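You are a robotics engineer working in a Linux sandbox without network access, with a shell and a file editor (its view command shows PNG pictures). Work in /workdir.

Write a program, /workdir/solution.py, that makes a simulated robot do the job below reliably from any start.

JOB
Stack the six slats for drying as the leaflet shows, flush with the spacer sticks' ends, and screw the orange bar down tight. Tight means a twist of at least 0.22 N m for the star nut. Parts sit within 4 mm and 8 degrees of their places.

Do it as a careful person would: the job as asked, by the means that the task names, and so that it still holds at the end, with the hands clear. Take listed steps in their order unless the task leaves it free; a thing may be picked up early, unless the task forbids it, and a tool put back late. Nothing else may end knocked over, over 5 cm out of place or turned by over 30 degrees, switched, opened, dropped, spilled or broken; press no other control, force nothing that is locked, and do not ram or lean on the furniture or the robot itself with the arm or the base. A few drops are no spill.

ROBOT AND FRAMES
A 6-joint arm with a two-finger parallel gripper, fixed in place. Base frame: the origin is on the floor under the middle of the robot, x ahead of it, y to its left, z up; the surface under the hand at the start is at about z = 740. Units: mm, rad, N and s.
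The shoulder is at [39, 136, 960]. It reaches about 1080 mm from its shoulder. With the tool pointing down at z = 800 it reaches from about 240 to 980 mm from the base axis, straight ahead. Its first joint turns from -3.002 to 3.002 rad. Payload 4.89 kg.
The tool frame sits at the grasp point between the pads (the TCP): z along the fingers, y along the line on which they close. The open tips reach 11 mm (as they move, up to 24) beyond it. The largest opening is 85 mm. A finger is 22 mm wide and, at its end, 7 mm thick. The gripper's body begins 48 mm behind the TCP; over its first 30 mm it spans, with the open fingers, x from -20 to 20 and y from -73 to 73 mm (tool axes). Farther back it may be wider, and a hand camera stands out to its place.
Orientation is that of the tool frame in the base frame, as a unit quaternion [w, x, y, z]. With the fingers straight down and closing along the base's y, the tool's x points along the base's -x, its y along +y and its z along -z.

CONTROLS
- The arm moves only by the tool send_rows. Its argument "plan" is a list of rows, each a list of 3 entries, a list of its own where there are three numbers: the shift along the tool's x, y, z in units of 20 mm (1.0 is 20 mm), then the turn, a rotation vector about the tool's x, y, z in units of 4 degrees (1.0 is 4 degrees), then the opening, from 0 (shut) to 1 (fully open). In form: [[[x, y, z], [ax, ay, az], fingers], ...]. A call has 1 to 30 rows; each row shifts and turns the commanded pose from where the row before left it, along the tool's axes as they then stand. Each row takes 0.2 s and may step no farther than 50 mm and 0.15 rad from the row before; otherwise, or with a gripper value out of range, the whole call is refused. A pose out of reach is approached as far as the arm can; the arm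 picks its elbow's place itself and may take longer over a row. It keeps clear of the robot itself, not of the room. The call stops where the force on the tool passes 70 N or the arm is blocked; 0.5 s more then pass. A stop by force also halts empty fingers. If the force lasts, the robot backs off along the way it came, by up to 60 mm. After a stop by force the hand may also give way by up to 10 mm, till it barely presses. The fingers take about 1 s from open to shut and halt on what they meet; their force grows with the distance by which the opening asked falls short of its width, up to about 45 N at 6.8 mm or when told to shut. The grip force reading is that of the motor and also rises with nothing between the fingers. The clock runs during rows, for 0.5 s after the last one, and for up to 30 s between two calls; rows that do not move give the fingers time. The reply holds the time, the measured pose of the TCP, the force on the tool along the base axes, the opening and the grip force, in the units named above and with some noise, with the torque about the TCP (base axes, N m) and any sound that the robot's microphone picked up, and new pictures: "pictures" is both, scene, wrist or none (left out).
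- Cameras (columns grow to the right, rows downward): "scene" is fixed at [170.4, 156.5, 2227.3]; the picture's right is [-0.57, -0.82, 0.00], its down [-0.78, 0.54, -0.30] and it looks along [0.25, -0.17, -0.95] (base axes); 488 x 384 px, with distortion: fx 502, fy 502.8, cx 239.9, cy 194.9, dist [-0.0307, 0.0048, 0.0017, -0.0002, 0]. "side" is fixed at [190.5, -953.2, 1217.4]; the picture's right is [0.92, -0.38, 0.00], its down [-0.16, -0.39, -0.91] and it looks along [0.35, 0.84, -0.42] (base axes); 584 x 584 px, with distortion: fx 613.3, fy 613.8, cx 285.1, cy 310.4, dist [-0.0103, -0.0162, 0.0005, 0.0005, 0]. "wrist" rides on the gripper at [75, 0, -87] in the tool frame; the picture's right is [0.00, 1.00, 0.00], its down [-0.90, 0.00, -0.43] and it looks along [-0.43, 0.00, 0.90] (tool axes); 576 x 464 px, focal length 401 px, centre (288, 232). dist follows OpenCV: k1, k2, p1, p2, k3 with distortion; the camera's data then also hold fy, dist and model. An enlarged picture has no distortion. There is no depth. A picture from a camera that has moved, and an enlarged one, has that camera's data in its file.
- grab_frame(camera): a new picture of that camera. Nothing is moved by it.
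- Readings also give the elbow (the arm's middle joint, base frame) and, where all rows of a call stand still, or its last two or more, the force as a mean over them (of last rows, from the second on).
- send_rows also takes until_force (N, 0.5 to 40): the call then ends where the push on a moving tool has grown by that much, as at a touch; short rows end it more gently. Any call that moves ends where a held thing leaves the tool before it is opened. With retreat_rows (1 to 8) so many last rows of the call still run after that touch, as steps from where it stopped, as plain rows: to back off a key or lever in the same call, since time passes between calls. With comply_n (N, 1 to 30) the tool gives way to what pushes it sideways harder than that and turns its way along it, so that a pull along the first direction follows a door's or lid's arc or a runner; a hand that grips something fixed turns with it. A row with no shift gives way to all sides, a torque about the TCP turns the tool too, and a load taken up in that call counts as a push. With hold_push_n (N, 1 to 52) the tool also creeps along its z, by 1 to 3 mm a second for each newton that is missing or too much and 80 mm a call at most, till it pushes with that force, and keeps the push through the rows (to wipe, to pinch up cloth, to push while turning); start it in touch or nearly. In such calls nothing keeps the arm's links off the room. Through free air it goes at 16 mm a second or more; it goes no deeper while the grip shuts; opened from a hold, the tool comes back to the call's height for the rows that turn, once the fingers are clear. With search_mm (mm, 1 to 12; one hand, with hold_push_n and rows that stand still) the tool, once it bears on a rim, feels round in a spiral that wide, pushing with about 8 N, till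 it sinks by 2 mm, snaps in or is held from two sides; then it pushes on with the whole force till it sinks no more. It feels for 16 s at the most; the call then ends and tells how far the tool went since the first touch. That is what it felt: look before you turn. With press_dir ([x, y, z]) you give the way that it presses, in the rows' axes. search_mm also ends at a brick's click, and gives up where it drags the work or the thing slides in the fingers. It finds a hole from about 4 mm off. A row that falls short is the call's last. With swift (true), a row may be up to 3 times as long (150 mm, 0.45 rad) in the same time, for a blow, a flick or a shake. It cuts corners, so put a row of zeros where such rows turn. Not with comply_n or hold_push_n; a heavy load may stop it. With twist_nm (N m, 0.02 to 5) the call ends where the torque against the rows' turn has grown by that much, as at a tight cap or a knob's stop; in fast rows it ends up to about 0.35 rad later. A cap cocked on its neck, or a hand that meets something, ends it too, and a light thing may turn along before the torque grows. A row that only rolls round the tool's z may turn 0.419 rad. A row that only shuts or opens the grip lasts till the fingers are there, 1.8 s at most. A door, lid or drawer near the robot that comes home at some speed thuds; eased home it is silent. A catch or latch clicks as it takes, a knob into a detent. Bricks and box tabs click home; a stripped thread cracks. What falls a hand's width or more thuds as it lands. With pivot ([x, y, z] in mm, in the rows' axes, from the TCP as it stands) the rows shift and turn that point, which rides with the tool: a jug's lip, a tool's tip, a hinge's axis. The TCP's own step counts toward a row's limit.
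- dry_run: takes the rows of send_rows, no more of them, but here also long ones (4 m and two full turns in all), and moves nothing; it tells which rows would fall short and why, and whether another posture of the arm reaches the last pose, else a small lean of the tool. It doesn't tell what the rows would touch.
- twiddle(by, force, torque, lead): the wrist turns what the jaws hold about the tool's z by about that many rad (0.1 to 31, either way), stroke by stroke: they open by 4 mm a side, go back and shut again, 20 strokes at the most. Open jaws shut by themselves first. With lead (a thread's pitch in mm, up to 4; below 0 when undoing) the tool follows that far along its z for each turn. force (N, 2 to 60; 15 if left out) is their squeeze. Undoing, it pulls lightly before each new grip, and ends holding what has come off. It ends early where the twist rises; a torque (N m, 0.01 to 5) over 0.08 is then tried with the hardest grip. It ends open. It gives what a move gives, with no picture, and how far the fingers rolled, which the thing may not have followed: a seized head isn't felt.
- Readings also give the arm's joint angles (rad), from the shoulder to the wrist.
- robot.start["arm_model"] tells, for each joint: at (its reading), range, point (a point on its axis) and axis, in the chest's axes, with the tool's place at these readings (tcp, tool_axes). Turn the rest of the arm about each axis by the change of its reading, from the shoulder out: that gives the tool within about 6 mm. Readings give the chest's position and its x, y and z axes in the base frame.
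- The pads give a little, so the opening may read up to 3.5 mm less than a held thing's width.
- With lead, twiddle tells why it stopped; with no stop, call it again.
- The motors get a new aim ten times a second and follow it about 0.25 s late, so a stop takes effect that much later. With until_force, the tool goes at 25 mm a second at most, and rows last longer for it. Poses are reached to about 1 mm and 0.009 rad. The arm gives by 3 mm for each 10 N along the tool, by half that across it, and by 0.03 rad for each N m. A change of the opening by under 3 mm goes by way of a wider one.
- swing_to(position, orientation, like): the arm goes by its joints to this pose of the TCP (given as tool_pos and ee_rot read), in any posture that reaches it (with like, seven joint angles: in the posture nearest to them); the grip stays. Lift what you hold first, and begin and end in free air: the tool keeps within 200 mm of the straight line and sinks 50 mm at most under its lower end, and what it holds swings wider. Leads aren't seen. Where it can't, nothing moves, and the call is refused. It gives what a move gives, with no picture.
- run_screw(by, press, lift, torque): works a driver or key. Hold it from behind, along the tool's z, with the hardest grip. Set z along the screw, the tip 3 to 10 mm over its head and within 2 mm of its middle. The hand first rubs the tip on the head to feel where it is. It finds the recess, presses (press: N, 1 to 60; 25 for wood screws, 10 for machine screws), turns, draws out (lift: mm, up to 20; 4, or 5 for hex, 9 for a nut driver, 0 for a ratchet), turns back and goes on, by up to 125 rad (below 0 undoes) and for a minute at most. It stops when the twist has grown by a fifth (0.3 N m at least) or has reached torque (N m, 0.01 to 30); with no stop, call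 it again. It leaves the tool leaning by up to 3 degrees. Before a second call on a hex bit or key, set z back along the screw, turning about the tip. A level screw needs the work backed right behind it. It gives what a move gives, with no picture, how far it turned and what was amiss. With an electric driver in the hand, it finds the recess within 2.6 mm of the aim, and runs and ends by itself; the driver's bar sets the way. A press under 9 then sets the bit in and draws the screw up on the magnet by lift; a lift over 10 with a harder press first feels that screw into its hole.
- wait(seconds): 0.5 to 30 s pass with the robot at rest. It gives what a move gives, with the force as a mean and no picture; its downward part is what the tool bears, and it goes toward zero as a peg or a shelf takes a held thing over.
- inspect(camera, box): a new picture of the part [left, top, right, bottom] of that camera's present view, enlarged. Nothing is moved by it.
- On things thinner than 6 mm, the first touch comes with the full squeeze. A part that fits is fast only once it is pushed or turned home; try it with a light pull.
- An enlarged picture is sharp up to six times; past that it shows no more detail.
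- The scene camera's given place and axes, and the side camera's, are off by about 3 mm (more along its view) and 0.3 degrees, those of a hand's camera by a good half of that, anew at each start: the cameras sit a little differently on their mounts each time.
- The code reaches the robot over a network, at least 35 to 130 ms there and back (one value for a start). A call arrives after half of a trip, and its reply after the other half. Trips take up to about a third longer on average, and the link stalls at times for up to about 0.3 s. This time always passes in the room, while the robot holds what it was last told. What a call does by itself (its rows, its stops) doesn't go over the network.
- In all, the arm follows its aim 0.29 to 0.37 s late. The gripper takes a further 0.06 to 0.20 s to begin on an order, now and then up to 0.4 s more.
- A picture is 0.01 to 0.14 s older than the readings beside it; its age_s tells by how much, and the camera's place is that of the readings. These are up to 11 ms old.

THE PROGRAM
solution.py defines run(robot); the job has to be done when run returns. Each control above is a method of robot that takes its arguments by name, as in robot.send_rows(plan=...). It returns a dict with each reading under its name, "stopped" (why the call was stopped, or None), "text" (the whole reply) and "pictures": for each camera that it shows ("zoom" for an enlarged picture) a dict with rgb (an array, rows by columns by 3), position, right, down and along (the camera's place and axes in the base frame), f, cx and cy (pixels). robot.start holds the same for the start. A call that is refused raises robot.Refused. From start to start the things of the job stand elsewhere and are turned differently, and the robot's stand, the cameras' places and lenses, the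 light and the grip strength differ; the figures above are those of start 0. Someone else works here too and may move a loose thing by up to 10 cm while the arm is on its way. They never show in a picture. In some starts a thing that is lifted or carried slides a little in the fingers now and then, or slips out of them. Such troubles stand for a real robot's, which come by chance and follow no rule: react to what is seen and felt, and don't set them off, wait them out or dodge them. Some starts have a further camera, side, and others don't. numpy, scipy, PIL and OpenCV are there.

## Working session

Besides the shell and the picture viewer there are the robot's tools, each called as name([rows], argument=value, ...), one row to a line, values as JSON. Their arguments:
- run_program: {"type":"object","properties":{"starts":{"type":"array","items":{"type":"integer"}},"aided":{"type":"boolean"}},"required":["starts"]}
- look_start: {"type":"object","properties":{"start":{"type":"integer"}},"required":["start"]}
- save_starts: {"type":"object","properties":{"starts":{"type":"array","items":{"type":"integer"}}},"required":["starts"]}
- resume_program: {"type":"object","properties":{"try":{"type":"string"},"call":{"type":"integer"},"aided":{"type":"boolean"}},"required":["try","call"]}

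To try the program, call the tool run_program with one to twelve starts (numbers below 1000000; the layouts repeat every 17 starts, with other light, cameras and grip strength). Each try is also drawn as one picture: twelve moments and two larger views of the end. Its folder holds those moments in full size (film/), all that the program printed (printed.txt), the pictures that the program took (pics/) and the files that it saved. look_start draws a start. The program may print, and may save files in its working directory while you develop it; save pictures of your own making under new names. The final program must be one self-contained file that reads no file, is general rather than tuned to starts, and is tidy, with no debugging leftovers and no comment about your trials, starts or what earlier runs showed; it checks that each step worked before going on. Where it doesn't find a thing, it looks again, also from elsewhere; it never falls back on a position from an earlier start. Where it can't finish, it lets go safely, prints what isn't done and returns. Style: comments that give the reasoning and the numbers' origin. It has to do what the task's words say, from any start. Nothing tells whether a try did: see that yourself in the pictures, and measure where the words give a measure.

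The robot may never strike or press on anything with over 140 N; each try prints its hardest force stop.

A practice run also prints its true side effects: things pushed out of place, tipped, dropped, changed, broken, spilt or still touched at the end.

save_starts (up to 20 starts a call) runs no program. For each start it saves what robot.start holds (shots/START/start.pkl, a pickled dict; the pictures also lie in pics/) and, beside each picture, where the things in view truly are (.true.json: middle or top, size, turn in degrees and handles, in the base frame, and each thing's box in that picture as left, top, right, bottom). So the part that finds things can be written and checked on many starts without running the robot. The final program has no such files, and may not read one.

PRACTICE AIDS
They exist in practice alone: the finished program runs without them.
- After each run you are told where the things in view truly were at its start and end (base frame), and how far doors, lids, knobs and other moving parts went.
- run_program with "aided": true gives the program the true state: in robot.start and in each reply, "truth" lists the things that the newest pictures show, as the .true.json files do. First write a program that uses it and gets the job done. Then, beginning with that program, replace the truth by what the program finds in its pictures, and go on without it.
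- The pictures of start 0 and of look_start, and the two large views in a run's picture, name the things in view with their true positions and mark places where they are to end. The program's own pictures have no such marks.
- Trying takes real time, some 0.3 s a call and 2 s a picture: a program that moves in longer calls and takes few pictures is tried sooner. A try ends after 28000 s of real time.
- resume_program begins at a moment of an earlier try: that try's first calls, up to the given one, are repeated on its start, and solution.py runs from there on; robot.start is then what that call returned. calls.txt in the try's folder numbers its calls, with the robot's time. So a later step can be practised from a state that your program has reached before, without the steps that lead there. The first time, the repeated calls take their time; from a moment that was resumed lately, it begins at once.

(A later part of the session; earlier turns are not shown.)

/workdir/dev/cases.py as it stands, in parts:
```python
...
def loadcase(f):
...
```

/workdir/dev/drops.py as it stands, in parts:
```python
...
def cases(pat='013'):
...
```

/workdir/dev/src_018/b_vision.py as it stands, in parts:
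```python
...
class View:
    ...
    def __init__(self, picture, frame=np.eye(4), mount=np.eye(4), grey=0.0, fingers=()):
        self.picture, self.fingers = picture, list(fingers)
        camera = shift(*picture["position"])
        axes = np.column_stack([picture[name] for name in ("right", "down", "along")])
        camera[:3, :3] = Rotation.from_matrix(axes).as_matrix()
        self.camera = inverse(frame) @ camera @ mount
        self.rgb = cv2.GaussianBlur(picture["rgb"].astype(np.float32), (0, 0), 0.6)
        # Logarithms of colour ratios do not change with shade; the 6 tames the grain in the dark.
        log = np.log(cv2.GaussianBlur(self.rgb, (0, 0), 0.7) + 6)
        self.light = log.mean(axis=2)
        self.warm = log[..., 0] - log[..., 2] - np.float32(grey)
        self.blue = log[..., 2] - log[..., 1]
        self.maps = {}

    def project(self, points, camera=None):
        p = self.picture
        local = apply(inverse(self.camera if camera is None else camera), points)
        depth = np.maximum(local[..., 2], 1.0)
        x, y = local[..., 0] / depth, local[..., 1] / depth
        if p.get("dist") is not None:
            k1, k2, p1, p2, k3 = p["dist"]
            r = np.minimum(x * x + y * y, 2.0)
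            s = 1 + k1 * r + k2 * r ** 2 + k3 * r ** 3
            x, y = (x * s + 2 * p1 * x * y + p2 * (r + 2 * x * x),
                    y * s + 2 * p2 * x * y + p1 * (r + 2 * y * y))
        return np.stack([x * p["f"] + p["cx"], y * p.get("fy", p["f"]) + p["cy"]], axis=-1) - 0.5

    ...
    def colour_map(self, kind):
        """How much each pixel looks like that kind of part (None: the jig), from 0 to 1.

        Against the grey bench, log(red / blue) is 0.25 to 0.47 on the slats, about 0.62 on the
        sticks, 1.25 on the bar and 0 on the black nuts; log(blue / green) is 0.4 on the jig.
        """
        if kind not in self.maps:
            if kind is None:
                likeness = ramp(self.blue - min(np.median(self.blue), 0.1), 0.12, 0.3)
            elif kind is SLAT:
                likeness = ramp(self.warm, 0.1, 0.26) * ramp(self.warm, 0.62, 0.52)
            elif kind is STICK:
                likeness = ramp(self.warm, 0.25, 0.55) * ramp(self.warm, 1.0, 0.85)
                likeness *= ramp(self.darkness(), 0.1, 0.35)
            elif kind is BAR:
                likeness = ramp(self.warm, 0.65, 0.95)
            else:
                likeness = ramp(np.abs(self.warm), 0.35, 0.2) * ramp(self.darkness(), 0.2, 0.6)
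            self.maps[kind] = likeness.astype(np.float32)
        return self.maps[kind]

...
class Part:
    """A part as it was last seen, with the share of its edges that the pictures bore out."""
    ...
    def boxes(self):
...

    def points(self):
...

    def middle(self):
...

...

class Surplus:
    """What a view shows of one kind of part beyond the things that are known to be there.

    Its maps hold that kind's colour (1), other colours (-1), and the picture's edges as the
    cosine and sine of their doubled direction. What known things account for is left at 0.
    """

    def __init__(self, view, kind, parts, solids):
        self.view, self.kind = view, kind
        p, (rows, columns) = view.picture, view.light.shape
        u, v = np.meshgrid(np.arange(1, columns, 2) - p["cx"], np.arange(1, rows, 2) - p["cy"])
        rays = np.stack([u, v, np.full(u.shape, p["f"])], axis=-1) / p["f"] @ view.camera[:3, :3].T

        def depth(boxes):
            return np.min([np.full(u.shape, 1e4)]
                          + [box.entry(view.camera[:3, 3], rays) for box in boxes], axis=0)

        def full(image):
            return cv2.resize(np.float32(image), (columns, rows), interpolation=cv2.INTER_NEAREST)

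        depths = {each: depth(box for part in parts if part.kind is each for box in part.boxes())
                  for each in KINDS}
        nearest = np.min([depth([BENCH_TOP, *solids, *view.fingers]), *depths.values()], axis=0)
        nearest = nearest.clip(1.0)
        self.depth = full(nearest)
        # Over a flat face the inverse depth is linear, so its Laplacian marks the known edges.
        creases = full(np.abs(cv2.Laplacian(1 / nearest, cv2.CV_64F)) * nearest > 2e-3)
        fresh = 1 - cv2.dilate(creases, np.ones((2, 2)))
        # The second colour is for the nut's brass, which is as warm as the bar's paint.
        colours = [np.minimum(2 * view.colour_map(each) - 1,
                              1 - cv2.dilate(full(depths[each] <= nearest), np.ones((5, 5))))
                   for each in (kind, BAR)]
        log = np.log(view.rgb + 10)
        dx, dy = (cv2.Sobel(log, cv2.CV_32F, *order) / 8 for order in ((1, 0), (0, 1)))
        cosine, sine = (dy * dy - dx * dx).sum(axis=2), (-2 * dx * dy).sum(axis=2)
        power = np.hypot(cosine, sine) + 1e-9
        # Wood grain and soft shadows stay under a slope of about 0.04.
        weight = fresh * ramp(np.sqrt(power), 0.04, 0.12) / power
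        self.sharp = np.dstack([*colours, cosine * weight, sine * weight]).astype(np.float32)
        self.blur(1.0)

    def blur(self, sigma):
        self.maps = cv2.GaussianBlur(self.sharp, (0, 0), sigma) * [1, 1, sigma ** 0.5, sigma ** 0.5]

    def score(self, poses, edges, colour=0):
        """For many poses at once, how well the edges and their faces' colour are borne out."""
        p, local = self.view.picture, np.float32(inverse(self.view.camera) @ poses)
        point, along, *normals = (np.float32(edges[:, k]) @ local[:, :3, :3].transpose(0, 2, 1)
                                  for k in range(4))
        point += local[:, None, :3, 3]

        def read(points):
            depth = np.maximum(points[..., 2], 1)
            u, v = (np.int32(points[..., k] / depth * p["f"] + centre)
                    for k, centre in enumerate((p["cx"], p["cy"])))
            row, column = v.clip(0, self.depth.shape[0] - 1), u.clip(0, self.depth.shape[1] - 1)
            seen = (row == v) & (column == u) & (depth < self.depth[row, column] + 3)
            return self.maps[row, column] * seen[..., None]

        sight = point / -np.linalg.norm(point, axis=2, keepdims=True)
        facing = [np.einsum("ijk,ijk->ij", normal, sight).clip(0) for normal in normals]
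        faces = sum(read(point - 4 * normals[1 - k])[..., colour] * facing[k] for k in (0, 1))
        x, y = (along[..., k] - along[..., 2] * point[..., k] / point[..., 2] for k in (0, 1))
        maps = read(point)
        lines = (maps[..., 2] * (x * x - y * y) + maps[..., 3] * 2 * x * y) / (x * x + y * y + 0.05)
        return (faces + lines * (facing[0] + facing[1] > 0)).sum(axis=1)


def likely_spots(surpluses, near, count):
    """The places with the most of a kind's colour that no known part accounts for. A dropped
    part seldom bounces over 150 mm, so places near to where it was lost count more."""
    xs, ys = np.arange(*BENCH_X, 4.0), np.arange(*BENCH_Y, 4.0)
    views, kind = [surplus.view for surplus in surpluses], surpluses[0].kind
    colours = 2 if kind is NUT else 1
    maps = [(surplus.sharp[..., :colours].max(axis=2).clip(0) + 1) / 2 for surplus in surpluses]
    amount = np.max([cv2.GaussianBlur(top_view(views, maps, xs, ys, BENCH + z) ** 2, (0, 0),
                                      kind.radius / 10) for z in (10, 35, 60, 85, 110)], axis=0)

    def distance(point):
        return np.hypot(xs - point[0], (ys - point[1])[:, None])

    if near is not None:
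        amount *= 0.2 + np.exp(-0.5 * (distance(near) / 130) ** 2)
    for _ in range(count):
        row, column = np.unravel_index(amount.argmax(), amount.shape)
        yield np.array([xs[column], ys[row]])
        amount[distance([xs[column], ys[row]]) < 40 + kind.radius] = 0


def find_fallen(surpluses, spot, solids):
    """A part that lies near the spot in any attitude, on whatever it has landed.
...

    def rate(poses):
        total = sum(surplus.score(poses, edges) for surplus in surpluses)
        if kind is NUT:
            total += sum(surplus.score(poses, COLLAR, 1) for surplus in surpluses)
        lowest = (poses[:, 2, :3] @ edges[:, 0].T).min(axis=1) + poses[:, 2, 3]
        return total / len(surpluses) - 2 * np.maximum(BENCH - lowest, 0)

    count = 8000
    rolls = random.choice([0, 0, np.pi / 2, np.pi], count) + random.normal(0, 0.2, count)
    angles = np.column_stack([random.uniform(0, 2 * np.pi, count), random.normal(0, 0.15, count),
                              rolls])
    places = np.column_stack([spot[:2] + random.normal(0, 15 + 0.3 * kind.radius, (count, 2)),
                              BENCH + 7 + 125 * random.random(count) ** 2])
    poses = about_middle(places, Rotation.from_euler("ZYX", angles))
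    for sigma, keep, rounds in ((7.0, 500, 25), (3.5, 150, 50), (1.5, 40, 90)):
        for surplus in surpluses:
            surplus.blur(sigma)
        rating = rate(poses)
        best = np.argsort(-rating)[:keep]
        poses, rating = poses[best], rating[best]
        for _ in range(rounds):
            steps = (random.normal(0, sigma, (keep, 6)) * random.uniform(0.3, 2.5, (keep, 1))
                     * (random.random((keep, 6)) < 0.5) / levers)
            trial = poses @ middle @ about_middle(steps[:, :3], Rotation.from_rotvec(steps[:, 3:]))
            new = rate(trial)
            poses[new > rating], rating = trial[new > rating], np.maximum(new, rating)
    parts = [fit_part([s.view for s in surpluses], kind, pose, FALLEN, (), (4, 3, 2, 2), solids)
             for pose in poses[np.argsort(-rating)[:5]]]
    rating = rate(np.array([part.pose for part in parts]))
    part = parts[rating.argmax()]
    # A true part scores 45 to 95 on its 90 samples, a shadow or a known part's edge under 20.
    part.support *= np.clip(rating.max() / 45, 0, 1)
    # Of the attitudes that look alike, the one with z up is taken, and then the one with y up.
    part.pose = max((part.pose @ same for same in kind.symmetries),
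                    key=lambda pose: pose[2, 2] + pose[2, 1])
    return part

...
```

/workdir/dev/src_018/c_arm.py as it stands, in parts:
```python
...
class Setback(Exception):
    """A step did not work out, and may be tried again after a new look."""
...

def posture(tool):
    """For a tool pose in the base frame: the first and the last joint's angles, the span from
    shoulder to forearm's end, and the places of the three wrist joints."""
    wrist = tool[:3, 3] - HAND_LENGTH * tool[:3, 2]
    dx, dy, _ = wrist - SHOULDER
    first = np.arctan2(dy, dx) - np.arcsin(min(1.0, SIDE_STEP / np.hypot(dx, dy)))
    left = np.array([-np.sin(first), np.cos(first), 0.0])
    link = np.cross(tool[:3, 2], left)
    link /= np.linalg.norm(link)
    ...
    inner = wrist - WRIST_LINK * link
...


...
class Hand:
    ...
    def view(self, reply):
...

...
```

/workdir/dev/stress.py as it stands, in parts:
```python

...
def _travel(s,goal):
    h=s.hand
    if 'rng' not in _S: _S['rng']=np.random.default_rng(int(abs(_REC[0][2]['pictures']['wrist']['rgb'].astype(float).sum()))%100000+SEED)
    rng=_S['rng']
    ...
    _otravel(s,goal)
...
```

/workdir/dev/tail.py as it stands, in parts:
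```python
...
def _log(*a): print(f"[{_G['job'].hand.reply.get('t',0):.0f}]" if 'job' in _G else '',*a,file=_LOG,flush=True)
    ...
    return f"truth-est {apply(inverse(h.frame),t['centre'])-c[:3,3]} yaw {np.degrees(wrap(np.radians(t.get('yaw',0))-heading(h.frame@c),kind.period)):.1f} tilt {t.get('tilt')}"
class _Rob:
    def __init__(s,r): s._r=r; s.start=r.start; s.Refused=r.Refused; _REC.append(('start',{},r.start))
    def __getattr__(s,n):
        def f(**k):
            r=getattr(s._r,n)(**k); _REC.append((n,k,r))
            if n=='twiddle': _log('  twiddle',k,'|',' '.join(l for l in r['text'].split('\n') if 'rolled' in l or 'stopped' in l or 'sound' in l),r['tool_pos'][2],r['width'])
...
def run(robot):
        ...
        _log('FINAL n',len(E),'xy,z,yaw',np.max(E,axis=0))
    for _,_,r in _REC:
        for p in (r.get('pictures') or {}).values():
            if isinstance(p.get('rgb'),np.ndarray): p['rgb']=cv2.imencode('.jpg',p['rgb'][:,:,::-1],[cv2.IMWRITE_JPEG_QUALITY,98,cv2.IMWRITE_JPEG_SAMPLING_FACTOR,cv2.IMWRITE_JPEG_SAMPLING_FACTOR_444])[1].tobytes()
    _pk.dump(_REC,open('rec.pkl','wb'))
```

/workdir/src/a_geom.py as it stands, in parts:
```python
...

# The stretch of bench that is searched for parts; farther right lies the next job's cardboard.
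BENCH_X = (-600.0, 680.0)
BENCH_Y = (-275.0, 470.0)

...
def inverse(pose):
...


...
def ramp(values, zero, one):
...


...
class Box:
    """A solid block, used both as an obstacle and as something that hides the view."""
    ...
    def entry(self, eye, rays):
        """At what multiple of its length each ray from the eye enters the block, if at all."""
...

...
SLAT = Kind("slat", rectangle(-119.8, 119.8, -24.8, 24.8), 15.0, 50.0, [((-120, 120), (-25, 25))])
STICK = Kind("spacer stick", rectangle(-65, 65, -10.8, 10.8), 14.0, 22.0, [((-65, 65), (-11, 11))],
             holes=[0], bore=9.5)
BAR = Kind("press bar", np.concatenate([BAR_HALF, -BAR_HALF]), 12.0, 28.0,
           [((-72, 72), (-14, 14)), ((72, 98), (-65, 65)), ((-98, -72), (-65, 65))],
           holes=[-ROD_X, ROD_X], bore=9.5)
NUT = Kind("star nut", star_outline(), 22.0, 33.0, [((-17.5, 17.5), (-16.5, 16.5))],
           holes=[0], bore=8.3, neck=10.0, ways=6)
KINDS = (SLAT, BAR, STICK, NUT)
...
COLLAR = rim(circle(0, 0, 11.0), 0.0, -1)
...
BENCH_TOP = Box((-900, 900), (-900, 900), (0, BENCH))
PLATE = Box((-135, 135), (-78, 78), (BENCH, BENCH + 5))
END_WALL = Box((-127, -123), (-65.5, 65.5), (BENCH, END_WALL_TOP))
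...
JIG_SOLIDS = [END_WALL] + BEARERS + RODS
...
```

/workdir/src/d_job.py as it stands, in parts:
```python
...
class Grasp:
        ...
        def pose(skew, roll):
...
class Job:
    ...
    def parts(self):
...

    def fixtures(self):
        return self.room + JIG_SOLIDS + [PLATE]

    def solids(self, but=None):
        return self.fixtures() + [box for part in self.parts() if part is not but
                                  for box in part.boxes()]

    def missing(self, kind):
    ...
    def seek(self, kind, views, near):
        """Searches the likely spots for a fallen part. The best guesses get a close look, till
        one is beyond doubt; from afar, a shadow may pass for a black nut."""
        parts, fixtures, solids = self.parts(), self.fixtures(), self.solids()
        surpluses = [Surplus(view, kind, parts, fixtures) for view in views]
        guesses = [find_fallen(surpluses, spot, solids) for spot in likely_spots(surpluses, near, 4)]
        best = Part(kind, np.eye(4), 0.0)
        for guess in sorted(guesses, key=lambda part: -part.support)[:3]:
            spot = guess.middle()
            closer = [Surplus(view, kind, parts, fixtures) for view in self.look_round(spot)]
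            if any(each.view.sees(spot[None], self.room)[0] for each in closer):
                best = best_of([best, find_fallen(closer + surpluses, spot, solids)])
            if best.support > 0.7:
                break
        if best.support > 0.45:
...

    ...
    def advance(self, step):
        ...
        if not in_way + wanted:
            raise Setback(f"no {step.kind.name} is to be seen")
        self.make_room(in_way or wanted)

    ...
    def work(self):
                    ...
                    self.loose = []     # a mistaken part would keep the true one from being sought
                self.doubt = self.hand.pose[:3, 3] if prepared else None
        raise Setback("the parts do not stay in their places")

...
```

View /tmp/m.png

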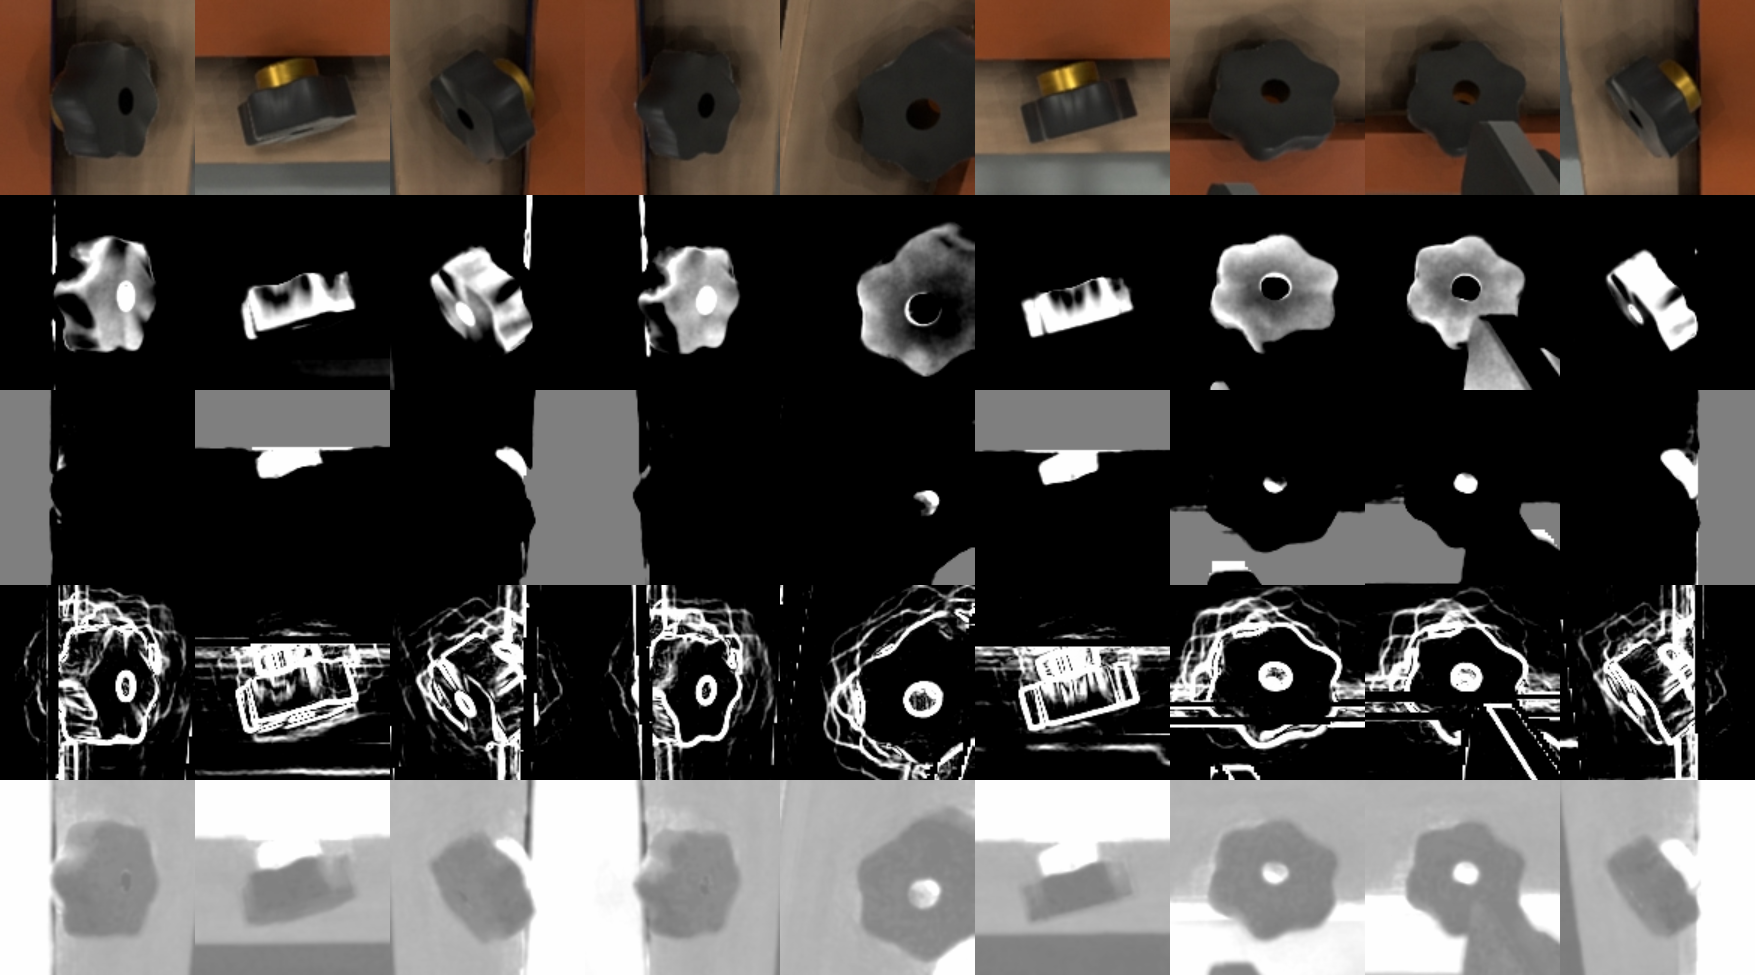

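```bash
cd /workdir; export OMP_NUM_THREADS=1 OPENBLAS_NUM_THREADS=1; cp -r src dev/src_020; python3 - <<'E'
p='/workdir/src/b_vision.py'; s=open(p).read()
a=s.index('class Surplus:'); b=s.index('def likely_spots')
s=s[:a]+'''class Surplus:
    """What a view shows of one kind of part beyond the things that are known to be there.

    Its maps hold that kind's colour (1), other colours (-1), and the picture's edges as the
    cosine and sine of their doubled direction. What known things account for is left at 0, and
    so is the room, since the leaflet shows drawings of all the parts.
    """

    def __init__(self, view, kind, parts, room):
        self.view, self.kind = view, kind
        p, (rows, columns) = view.picture, view.light.shape
        u, v = np.meshgrid(np.arange(1, columns, 2) - p["cx"], np.arange(1, rows, 2) - p["cy"])
        rays = np.stack([u, v, np.full(u.shape, p["f"])], axis=-1) / p["f"] @ view.camera[:3, :3].T

        def depth(boxes):
            return np.min([np.full(u.shape, 1e4)]
                          + [box.entry(view.camera[:3, 3], rays) for box in boxes], axis=0)

        def full(image, margin=1):
            image = cv2.resize(np.float32(image), (columns, rows), interpolation=cv2.INTER_NEAREST)
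            return cv2.dilate(image, np.ones((margin, margin)))

        depths = {each: depth(box for part in parts if part.kind is each for box in part.boxes())
                  for each in KINDS}
        backdrop = depth(room)
        nearest = np.min([depth([BENCH_TOP, PLATE, *JIG_SOLIDS, *view.fingers]), backdrop,
                          *depths.values()], axis=0).clip(1.0)
        self.depth = full(nearest)
        likeness = view.colour_map(kind)
        if kind is NUT:
            # On shaded wood a nut is hardly darker than its ground, but there its grey tells.
            grey = full(np.min([depths[each] for each in (SLAT, STICK, BAR)], axis=0) > nearest, 7)
            likeness = np.maximum(likeness, (1 - grey) * ramp(np.abs(view.warm), 0.22, 0.12))
        # The second colour is for the nut's brass, which is as warm as the bar's paint.
        colours = [np.minimum(2 * image - 1, 1 - full(depths[each] <= nearest, 5))
                   for each, image in ((kind, likeness), (BAR, view.colour_map(BAR)))]
        # Over a flat face the inverse depth is linear, so its Laplacian marks the known edges.
        fresh = 1 - full(np.abs(cv2.Laplacian(1 / nearest, cv2.CV_64F)) * nearest > 2e-3, 2)
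        log = np.log(view.rgb + 10)
        dx, dy = (cv2.Sobel(log, cv2.CV_32F, *order) / 8 for order in ((1, 0), (0, 1)))
        cosine, sine = (dy * dy - dx * dx).sum(axis=2), (-2 * dx * dy).sum(axis=2)
        power = np.hypot(cosine, sine) + 1e-9
        # Wood grain and soft shadows stay under a slope of about 0.04.
        weight = fresh * ramp(np.sqrt(power), 0.04, 0.12) / power
        maps = np.dstack([*colours, cosine * weight, sine * weight])
        self.maps = np.float16(maps * (1 - full(backdrop <= nearest, 5))[..., None])

    def blurred(self, sigma):
        """The maps for a rougher search. Blur fades a thin edge, which is partly made up for."""
        gain = np.float32([1, 1, sigma ** 0.5, sigma ** 0.5])
        return cv2.GaussianBlur(np.float32(self.maps), (0, 0), sigma) * gain

    def score(self, maps, poses, edges, colour):
        """For many poses at once, how well the edges and their faces' colour are borne out."""
        p, local = self.view.picture, np.float32(inverse(self.view.camera) @ poses)
        point, along, *normals = (np.float32(edges[:, k]) @ local[:, :3, :3].transpose(0, 2, 1)
                                  for k in range(4))
        point += local[:, None, :3, 3]

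        def read(points):
            depth = np.maximum(points[..., 2], 1)
            u, v = (np.float32(points[..., k] / depth * p["f"] + centre - 0.5)
                    for k, centre in enumerate((p["cx"], p["cy"])))
            seen = depth < cv2.remap(self.depth, u, v, cv2.INTER_NEAREST) + 3
            return cv2.remap(maps, np.where(seen, u, np.float32(-9)), v, cv2.INTER_NEAREST)

        distance = np.sqrt(np.einsum("ijk,ijk->ij", point, point))
        facing = [(np.einsum("ijk,ijk->ij", n, point) / -distance).clip(0) for n in normals]
        faces = sum(read(point - 4 * normals[1 - k])[..., colour] * facing[k] for k in (0, 1))
        x, y = (along[..., k] - along[..., 2] * point[..., k] / point[..., 2] for k in (0, 1))
        _, _, cosine, sine = read(point).transpose(2, 0, 1)
        lines = (cosine * (x * x - y * y) + sine * 2 * x * y) / (x * x + y * y + 0.05)
        return (faces + lines * (facing[0] + facing[1] > 0)).sum(axis=1)


'''+s[b:]
s=s.replace('''    maps = [(surplus.sharp[..., :colours].max(axis=2).clip(0) + 1) / 2 for surplus in surpluses]
''','''    maps = [np.float32(each.maps[..., :colours].max(axis=2).clip(0) + 1) / 2 for each in surpluses]
''')
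s=s.replace('''    def rate(poses):
        total = sum(surplus.score(poses, edges) for surplus in surpluses)
        if kind is NUT:
            total += sum(surplus.score(poses, COLLAR, 1) for surplus in surpluses)
''','''    def rate(poses, maps):
        total = sum(surplus.score(image, poses, samples, colour)
                    for surplus, image in zip(surpluses, maps)
                    for colour, samples in enumerate([edges, COLLAR] if kind is NUT else [edges]))
''')
s=s.replace('''    count = 8000
    rolls = random.choice([0, 0, np.pi / 2, np.pi], count) + random.normal(0, 0.2, count)
''','''    count = 8000
    rolls = random.choice([0, 0, 1, np.pi / 2, np.pi], count) + random.normal(0, 0.2, count)
''')
s=s.replace('''        for surplus in surpluses:
            surplus.blur(sigma)
        rating = rate(poses)
''','''        maps = []
        maps += (surplus.blurred(sigma) for surplus in surpluses)
        rating = np.concatenate([rate(poses[k:k + 500], maps) for k in range(0, len(poses), 500)])
''')
s=s.replace("new = rate(trial)","new = rate(trial, maps)").replace("rating = rate(np.array([part.pose for part in parts]))","rating = rate(np.array([part.pose for part in parts]), maps)")
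s=s.replace('''        maps = []
        maps += (surplus''','''        maps = [surplus''').replace("for surplus in surpluses)\n        rating = np.conc","for surplus in surpluses]\n        rating = np.conc")
s=s.replace('''        self.blue = log[..., 2] - log[..., 1]
''','')
s=s.replace('''                likeness = ramp(self.blue - min(np.median(self.blue), 0.1), 0.12, 0.3)
''','''                blue = np.diff(self.logarithm())[..., 1]
                likeness = ramp(blue - min(np.median(blue), 0.1), 0.12, 0.3)
''')
s=s.replace('''        # Logarithms of colour ratios do not change with shade; the 6 tames the grain in the dark.
        log = np.log(cv2.GaussianBlur(self.rgb, (0, 0), 0.7) + 6)
''','''        log = self.logarithm()
''')
s=s.replace('''    def project(self, points, camera=None):''','''    def logarithm(self):
        """Differences of these do not change with shade; the 6 tames the grain in the dark."""
        return np.log(cv2.GaussianBlur(self.rgb, (0, 0), 0.7) + 6)

    def project(self, points, camera=None):''')
open(p,'w').write(s)
p='/workdir/src/d_job.py'; s=open(p).read()
s=s.replace('''        parts, fixtures, solids = self.parts(), self.fixtures(), self.solids()
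        surpluses = [Surplus(view, kind, parts, fixtures) for view in views]
''','''        parts, solids = self.parts(), self.solids()
        surpluses = [Surplus(view, kind, parts, self.room) for view in views]
''').replace("Surplus(view, kind, parts, fixtures) for view in self.look_round","Surplus(view, kind, parts, self.room) for view in self.look_round")
s=s.replace('''    def fixtures(self):
        return self.room + JIG_SOLIDS + [PLATE]

    def solids(self, but=None):
        return self.fixtures() + [box for part in self.parts() if part is not but
                                  for box in part.boxes()]
''','''    def solids(self, but=None):
        return self.room + JIG_SOLIDS + [PLATE] + [box for part in self.parts() if part is not but
                                                   for box in part.boxes()]
''')
s=s.replace('''            raise Setback(f"no {step.kind.name} is to be seen")''','''            raise NotSeen(f"no {step.kind.name} is to be seen")''')
s=s.replace('''                self.doubt = self.hand.pose[:3, 3] if prepared else None
''','''                # Trouble shows under the hand; a part that is not seen hides best at the stack.
                spot = np.zeros(3) if isinstance(setback, NotSeen) else self.hand.pose[:3, 3]
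                self.doubt = spot if prepared else None
''')
open(p,'w').write(s)
p='/workdir/src/c_arm.py'; s=open(p).read()
s=s.replace('''def posture(tool):''','''class NotSeen(Setback):
    """A part that is needed now has not been found."""


def posture(tool):''')
open(p,'w').write(s)
p='/workdir/dev/tail.py'; s=open(p).read()
s=s.replace("r=getattr(s._r,n)(**k); _REC.append((n,k,r))","r=getattr(s._r,n)(**k); _REC.append((n,k,_small(r)))")
s=s.replace("_REC.append(('start',{},r.start))","_REC.append(('start',{},_small(r.start)))")
s=s.replace("class _Rob:","""def _small(r):
    r=dict(r); r['pictures']={n:dict(p,rgb=cv2.imencode('.jpg',p['rgb'][:,:,::-1],[cv2.IMWRITE_JPEG_QUALITY,98,cv2.IMWRITE_JPEG_SAMPLING_FACTOR,cv2.IMWRITE_JPEG_SAMPLING_FACTOR_444])[1].tobytes()) for n,p in (r.get('pictures') or {}).items()}
    return r
class _Rob:""")
a=s.index("    for _,_,r in _REC:"); b=s.index("    _pk.dump")
s=s[:a]+"    import resource; _log('MEM',resource.getrusage(0).ru_maxrss//1024,'cpu',round(_tm.process_time()))\n"+s[b:]
open(p,'w').write(s)
p='/workdir/dev/stress.py'; s=open(p).read()
s=s.replace("int(abs(_REC[0][2]['pictures']['wrist']['rgb'].astype(float).sum()))","len(_REC[0][2]['pictures']['wrist']['rgb'])")
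open(p,'w').write(s)
E
grep -n "fixtures" src/*.py; time timeout 570 python3 dev/cases.py nut
```

```text
018_start12_609    r nut OK   err   1.3 sup 0.80 true [ -24. -150.  751.] tilt 180 (-261,422,757) (-262,422,757) (-24,-150,753) 33s 343MB
018_start12_667    r nut OK   err   1.3 sup 0.73 true [ -33. -150.  756.] tilt 90 (-262,428,752) (-262,425,755) (-33,-150,757) 30s 349MB
018_start12_750    r nut OK   err   0.7 sup 0.88 true [-90. -26. 860.] tilt 0 (-91,-26,860) 30s 353MB
018_start19_251    r nut MISS err  -1.0 sup 0.00 true None tilt None (-242,429,753) (220,-190,841) (27,-102,758) 42s 372MB
018_start19_527    r nut OK   err   1.2 sup 0.87 true [-17.  32. 849.] tilt 9 (-250,374,808) (-17,31,850) 36s 353MB
018_start7_575     r nut OK   err   1.3 sup 0.79 true [-110. -184.  756.] tilt 90 (-111,-183,757) 58s 379MB
020_start17_42     r nut MISS err  -1.0 sup 0.00 true [ 142. -174.  751.] tilt 0 (-250,425,755) (-251,426,756) (-252,370,800) 16s 353MB
020_start18_582    r nut OK   err   1.5 sup 0.73 true [ -5.  29. 851.] tilt 52 (-208,427,753) (-209,370,814) (-5,28,852) 33s 370MB
020_start18_628    r nut OK   err   1.4 sup 0.77 true [ -5.  29. 851.] tilt 52 (-203,428,750) (-5,28,852) 31s 379MB
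020_start18_661    r nut MISS err  -1.0 sup 0.00 true [ -5.  29. 851.] tilt 52 (-203,422,755) (-5,28,851) (-206,408,768) 25s 370MB
020_start18_701    r nut MISS err  -1.0 sup 0.00 true [ -5.  29. 851.] tilt 52 (-5,27,851) (-208,422,757) (-215,371,791) 31s 379MB
020_start18_738    r nut OK   err   1.3 sup 0.72 true [ -5.  29. 851.] tilt 52 (-204,432,762) (-207,421,766) (-5,28,851) 24s 370MB
020_start18_778    r nut MISS err  -1.0 sup 0.00 true [ -5.  29. 851.] tilt 52 (-206,428,753) (-205,427,754) (205,429,753) 21s 370MB
020_start20_725    r nut OK   err   0.5 sup 0.81 true [-329.  189.  755.] tilt 52 (-288,425,755) (-287,423,756) (-331,192,755) 20s 379MB
020_start24_596    r nut OK   err   0.7 sup 0.73 true [-71.   6. 865.] tilt 63 (-227,372,797) (-71,6,865) 32s 370MB
020_start24_657    r nut OK   err   1.0 sup 0.81 true [-44.  46. 848.] tilt 180 (-220,430,753) (-232,351,814) (-44,46,849) 35s 379MB
020_start24_706    r nut OK   err   1.0 sup 0.69 true [-178.   90.  756.] tilt 90 (-218,426,756) (-178,90,757) (-217,424,757) 35s 370MB
020_start24_798    r nut OK   err   0.9 sup 0.71 true [ 29.  39. 853.] tilt 90 (-233,369,795) (-231,420,756) (30,38,853) 30s 379MB
020_start24_847    r nut OK   err   1.1 sup 0.78 true [ 29.  39. 853.] tilt 90 (30,38,854) 36s 390MB
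020_start32_773    r nut OK   err   1.7 sup 0.87 true [-211.  101.  751.] tilt 180 (-211,101,753) 28s 379MB
020_start32_830    r nut OK   err   1.7 sup 0.81 true [-175.   91.  756.] tilt 90 (-195,425,756) (-176,91,757) 30s 379MB
020_start36_484    r nut MISS err  -1.0 sup 0.00 true [-113.  133.  751.] tilt 180 (-239,428,754) (-239,426,755) (-240,398,791) 16s 390MB
020_start36_618    r nut MISS err  -1.0 sup 0.00 true [198. -32. 756.] tilt 90 (-239,426,756) (-240,420,760) (-243,364,803) 18s 390MB
real	5m58.152s
user	10m45.367s
sys	0m32.886s
```

```bash
cd /workdir; export OMP_NUM_THREADS=1 OPENBLAS_NUM_THREADS=1; cat > /tmp/t.py <<'E'
__name__='x'
exec(open('/workdir/dev/cases.py').read())
rows=[]
for name in sys.argv[1:]:
    c,j,kind,tgt,views,after=loadcase('/workdir/dev/cases/%s.pkl'%name)
    S=[Surplus(v,kind,j.parts(),j.room) for v in views]
    sp=list(likely_spots(S,None if c['near'] is None else np.array(c['near']),6)); print(name,tgt[1],c['near'],sp)
    for p in sp[:4]:
        g=find_fallen(S,p,j.solids()); print('  ',g.middle(),round(g.support,2))
    ims=[]
    for s in S[1:3]:
        im=s.view.picture['rgb'][:,:,::-1].copy(); im[...,2]=np.maximum(im[...,2],np.float32(s.maps[...,0]).clip(0)*255); im[...,1]=np.maximum(im[...,1],np.float32(s.maps[...,1]).clip(0)*255)
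        ims.append(im)
    rows.append(np.vstack(ims))
cv2.imwrite('/tmp/m.png',np.hstack(rows))
E
python3 /tmp/t.py 020_start36_618 020_start17_42 020_start18_778
```

```text
020_start36_618 [197.88 -31.8  756.  ] [135.9, -11.8, 917.0] [array([200., -31.]), array([-232.,  437.]), array([-236.,  373.]), array([-240.,  313.]), array([264., -95.]), array([-340.,  437.])]
   [197.06 -31.74 756.06] 0.83
   [-238.93  425.61  755.86] 1.0
   [-239.9   420.07  760.08] 1.0
   [-243.38  364.45  802.82] 0.9
020_start17_42 [ 142.4  -173.95  751.  ] None [array([ 140., -167.]), array([-240.,  437.]), array([-248.,  377.]), array([-252.,  317.]), array([184.,   9.]), array([316., -11.])]
   [ 144.35 -173.5   748.8 ] 0.58
   [-250.72  425.97  755.65] 0.72
   [-249.99  425.23  755.02] 0.74
   [-252.37  370.29  800.03] 0.72
020_start18_778 [ -5.07  28.91 851.  ] [91.1, 149.1, 940.2] [array([-4., 33.]), array([-208.,  405.]), array([-216.,  345.]), array([224., 409.]), array([252., 321.]), array([-40.,  97.])]
   [ -4.96  27.89 851.49] 0.46
   [-206.23  427.64  753.07] 1.0
   [-204.87  426.51  753.91] 0.81
   [204.64 429.18 753.4 ] 0.55
```

View /tmp/m.png

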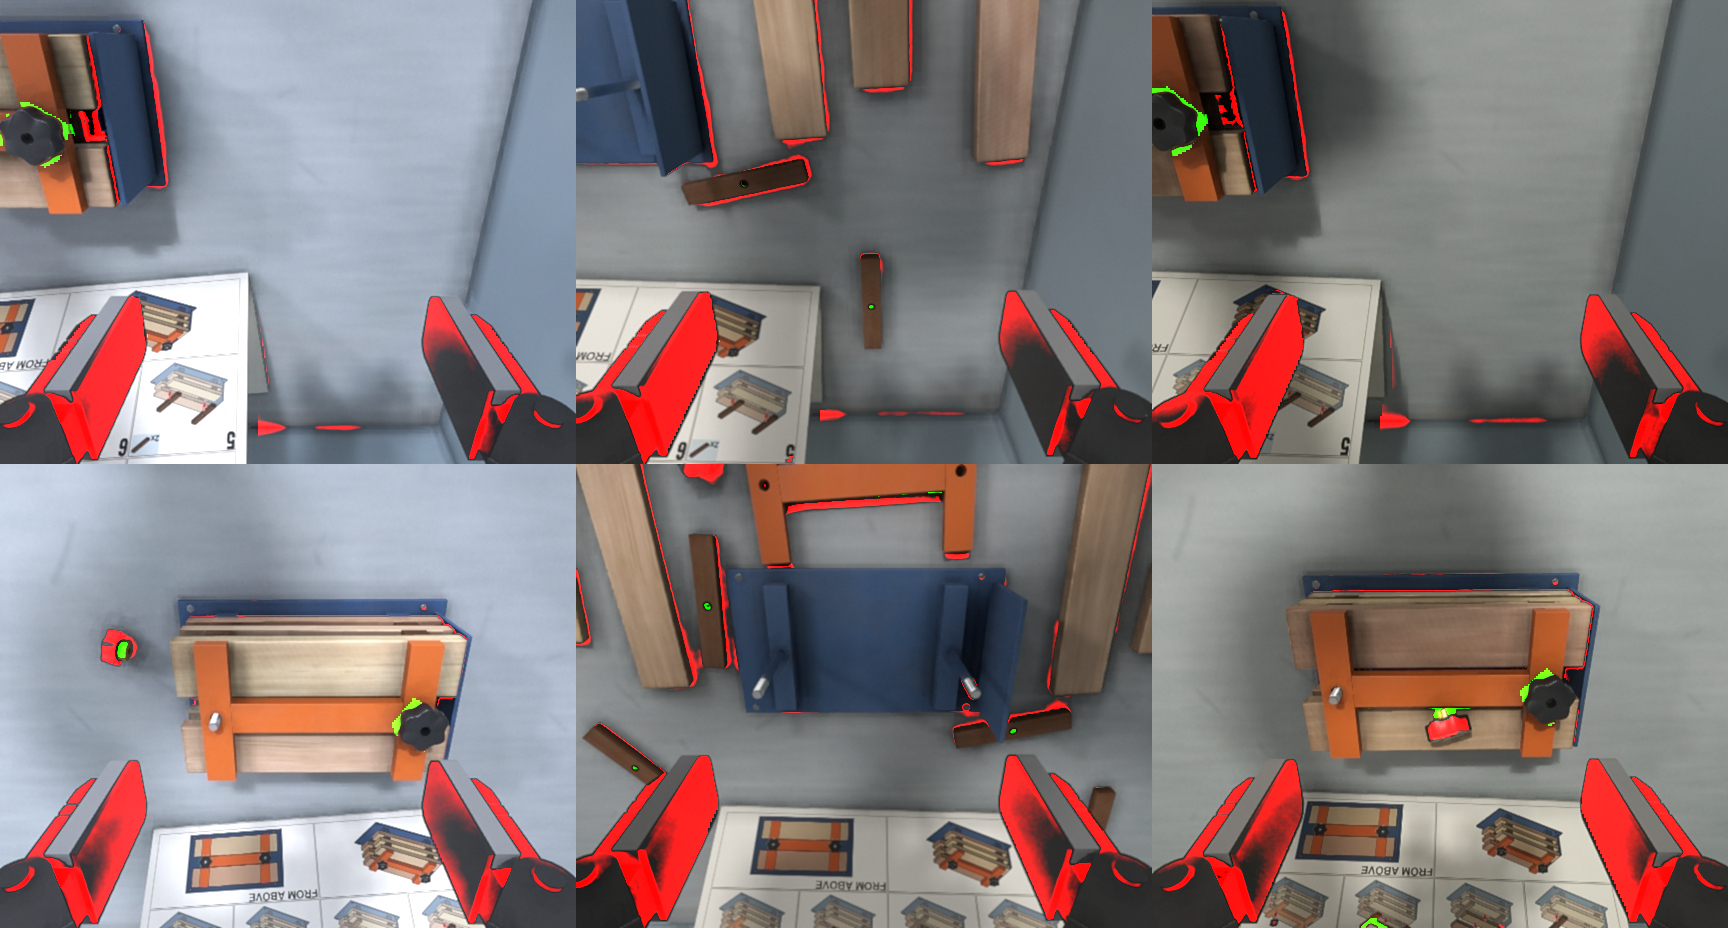

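```bash
cd /workdir; export OMP_NUM_THREADS=1 OPENBLAS_NUM_THREADS=1; python3 - <<'E'
p='/workdir/src/a_geom.py'; s=open(p).read()
s=s.replace('''# The stretch of bench that is searched for parts; farther right lies the next job's cardboard.
BENCH_X = (-600.0, 680.0)
BENCH_Y = (-275.0, 470.0)''','''# The stretch of bench that is searched for parts. Farther right lies the next job's cardboard,
# and farther back the arm does not reach.
BENCH_X = (-600.0, 680.0)
BENCH_Y = (-275.0, 390.0)''')
s=s.replace('''PLATE = Box((-135''','''FAR_SIDE = Box((-900, 900), (BENCH_Y[1], 900), (0, 2500))
PLATE = Box((-135''')
open(p,'w').write(s)
p='/workdir/src/b_vision.py'; s=open(p).read()
s=s.replace("backdrop = depth(room)","backdrop = depth([*room, FAR_SIDE])")
open(p,'w').write(s)
p='/workdir/src/d_job.py'; s=open(p).read()
s=s.replace('''        guesses = [find_fallen(surpluses, spot, solids) for spot in likely_spots(surpluses, near, 4)]
        best = Part(kind, np.eye(4), 0.0)
        for guess in sorted(guesses, key=lambda part: -part.support)[:3]:
            spot = guess.middle()
''','''        best = Part(kind, np.eye(4), 0.0)
        for spot in likely_spots(surpluses, near, 4):
            spot = find_fallen(surpluses, spot, solids).middle()
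''')
s=s.replace('''        """Searches the likely spots for a fallen part. The best guesses get a close look, till
        one is beyond doubt; from afar, a shadow may pass for a black nut."""''','''        """Searches the likely spots for a fallen part. Each guess gets a close look, till one is
        beyond doubt; from afar, a shadow may pass for a black nut."""''')
s=s.replace("            if best.support > 0.7:\n                break","            if best.support > 0.65:\n                break")
open(p,'w').write(s)
E
(python3 dev/cases.py > /tmp/cases.txt 2>&1 &) ; sleep 560; cat /tmp/cases.txt
```

```text
018_start12_277    slat  OK   err   0.9 sup 0.87 true [ -78. -120.  771.] tilt 164 (-78,-121,770) 28s 365MB
018_start12_609    r nut OK   err   1.3 sup 0.80 true [ -24. -150.  751.] tilt 180 (-24,-150,753) 27s 356MB
018_start12_667    r nut OK   err   1.3 sup 0.73 true [ -33. -150.  756.] tilt 90 (-33,-150,757) 28s 364MB
018_start12_73     slat  OK   err   0.8 sup 0.86 true [350.  41. 757.] tilt 8 (351,41,756) 24s 365MB
018_start12_750    r nut OK   err   0.7 sup 0.88 true [-90. -26. 860.] tilt 0 (-91,-26,860) 29s 370MB
018_start13_214    slat  OK   err   1.1 sup 0.86 true [ 29.  -4. 796.] tilt 5 (29,-3,797) 28s 366MB
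018_start19_242    slat  OK   err   2.1 sup 0.58 true [ 63. -38. 799.] tilt 6 (64,-38,801) (760,-121,760) (171,177,858) (63,-38,801) 49s 370MB
018_start19_251    r nut MISS err  -1.0 sup 0.00 true None tilt None (27,-102,758) (220,-190,841) (40,-22,758) (27,-102,758) 71s 392MB
018_start19_527    r nut OK   err   1.2 sup 0.87 true [-17.  32. 849.] tilt 9 (-17,31,850) 28s 370MB
018_start7_315     stick OK   err   0.4 sup 0.83 true [  4.  44. 815.] tilt 0 (4,44,815) 25s 392MB
018_start7_521     s bar OK   err   0.4 sup 0.91 true [-12. -89. 797.] tilt 55 (-13,-90,797) 28s 370MB
018_start7_566     s bar OK   err   0.7 sup 0.96 true [-88. -82. 801.] tilt 35 (-88,-82,802) 28s 392MB
018_start7_575     r nut OK   err   1.3 sup 0.79 true [-110. -184.  756.] tilt 90 (-147,-45,756) (-111,-183,757) 45s 402MB
018_start8_299     stick OK   err   0.5 sup 0.71 true [ 71. 127. 754.] tilt 89 (71,127,754) 19s 392MB
018_start9_123     slat  OK   err   0.2 sup 0.97 true [  0.  40. 771.] tilt 0 (0,40,771) 25s 392MB
020_start17_320    slat  OK   err   0.4 sup 0.87 true [ 84. -52. 800.] tilt 0 (84,-52,800) 23s 402MB
020_start17_42     r nut OK   err   1.3 sup 0.86 true [ 142. -174.  751.] tilt 0 (144,-173,749) 10s 392MB
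020_start17_452    stick OK   err   0.6 sup 0.80 true [-285.  120.  751.] tilt 90 (-285,120,751) 19s 402MB
020_start17_785    s bar OK   err   0.9 sup 0.94 true [   9. -135.  749.] tilt 3 (10,-134,749) 21s 392MB
020_start18_582    r nut OK   err   1.5 sup 0.73 true [ -5.  29. 851.] tilt 52 (-5,28,852) 24s 402MB
020_start18_628    r nut OK   err   1.4 sup 0.77 true [ -5.  29. 851.] tilt 52 (-5,28,852) 21s 392MB
020_start18_661    r nut OK   err   1.4 sup 0.47 true [ -5.  29. 851.] tilt 52 (-5,28,851) (-53,47,773) (-5,31,838) (-9,25,838) 50s 402MB
020_start18_701    r nut MISS err  -1.0 sup 0.00 true [ -5.  29. 851.] tilt 52 (-5,27,851) (-65,46,774) (-13,28,843) (-8,35,857) 37s 392MB
020_start18_738    r nut OK   err   1.3 sup 0.72 true [ -5.  29. 851.] tilt 52 (-5,28,851) 15s 392MB
020_start18_778    r nut MISS err  -1.0 sup 0.00 true [ -5.  29. 851.] tilt 52 (-5,28,851) (-5,28,852) (-5,28,851) (50,51,774) 44s 402MB
020_start20_124    stick OK   err   0.4 sup 0.87 true [-50.  58. 790.] tilt 90 (-50,58,790) 21s 392MB
020_start20_171    stick OK   err   0.8 sup 0.88 true [382. -59. 751.] tilt 90 (383,-59,752) 20s 392MB
020_start20_340    slat  OK   err   0.6 sup 0.92 true [-58. -87. 765.] tilt 53 (-58,-87,765) 27s 402MB
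020_start20_450    stick OK   err   0.5 sup 0.82 true [ 44. -16. 815.] tilt 180 (44,-16,815) 22s 392MB
020_start20_725    r nut OK   err   0.5 sup 0.83 true [-329.  189.  755.] tilt 52 (-328,188,756) 15s 402MB
020_start21_382    stick OK   err   0.8 sup 0.86 true [ 28.  19. 815.] tilt 180 (28,19,816) 20s 392MB
020_start21_618    s bar OK   err   1.3 sup 0.95 true [  -5. -123.  779.] tilt 32 (-5,-123,780) 23s 402MB
020_start24_136    stick OK   err   1.1 sup 0.90 true [-82.  93. 782.] tilt 82 (-81,93,783) 21s 392MB
020_start24_223    stick OK   err   0.5 sup 0.84 true [ 32.  40. 786.] tilt 180 (32,40,786) 24s 402MB
020_start24_596    r nut OK   err   0.7 sup 0.73 true [-71.   6. 865.] tilt 63 (-71,6,865) 24s 392MB
020_start24_657    r nut OK   err   1.0 sup 0.81 true [-44.  46. 848.] tilt 180 (-44,46,849) 28s 402MB
020_start24_706    r nut OK   err   1.0 sup 0.69 true [-178.   90.  756.] tilt 90 (-178,90,757) 25s 392MB
020_start24_798    r nut OK   err   0.9 sup 0.71 true [ 29.  39. 853.] tilt 90 (30,38,853) 24s 402MB
020_start24_847    r nut OK   err   1.1 sup 0.78 true [ 29.  39. 853.] tilt 90 (30,38,854) 24s 412MB
```

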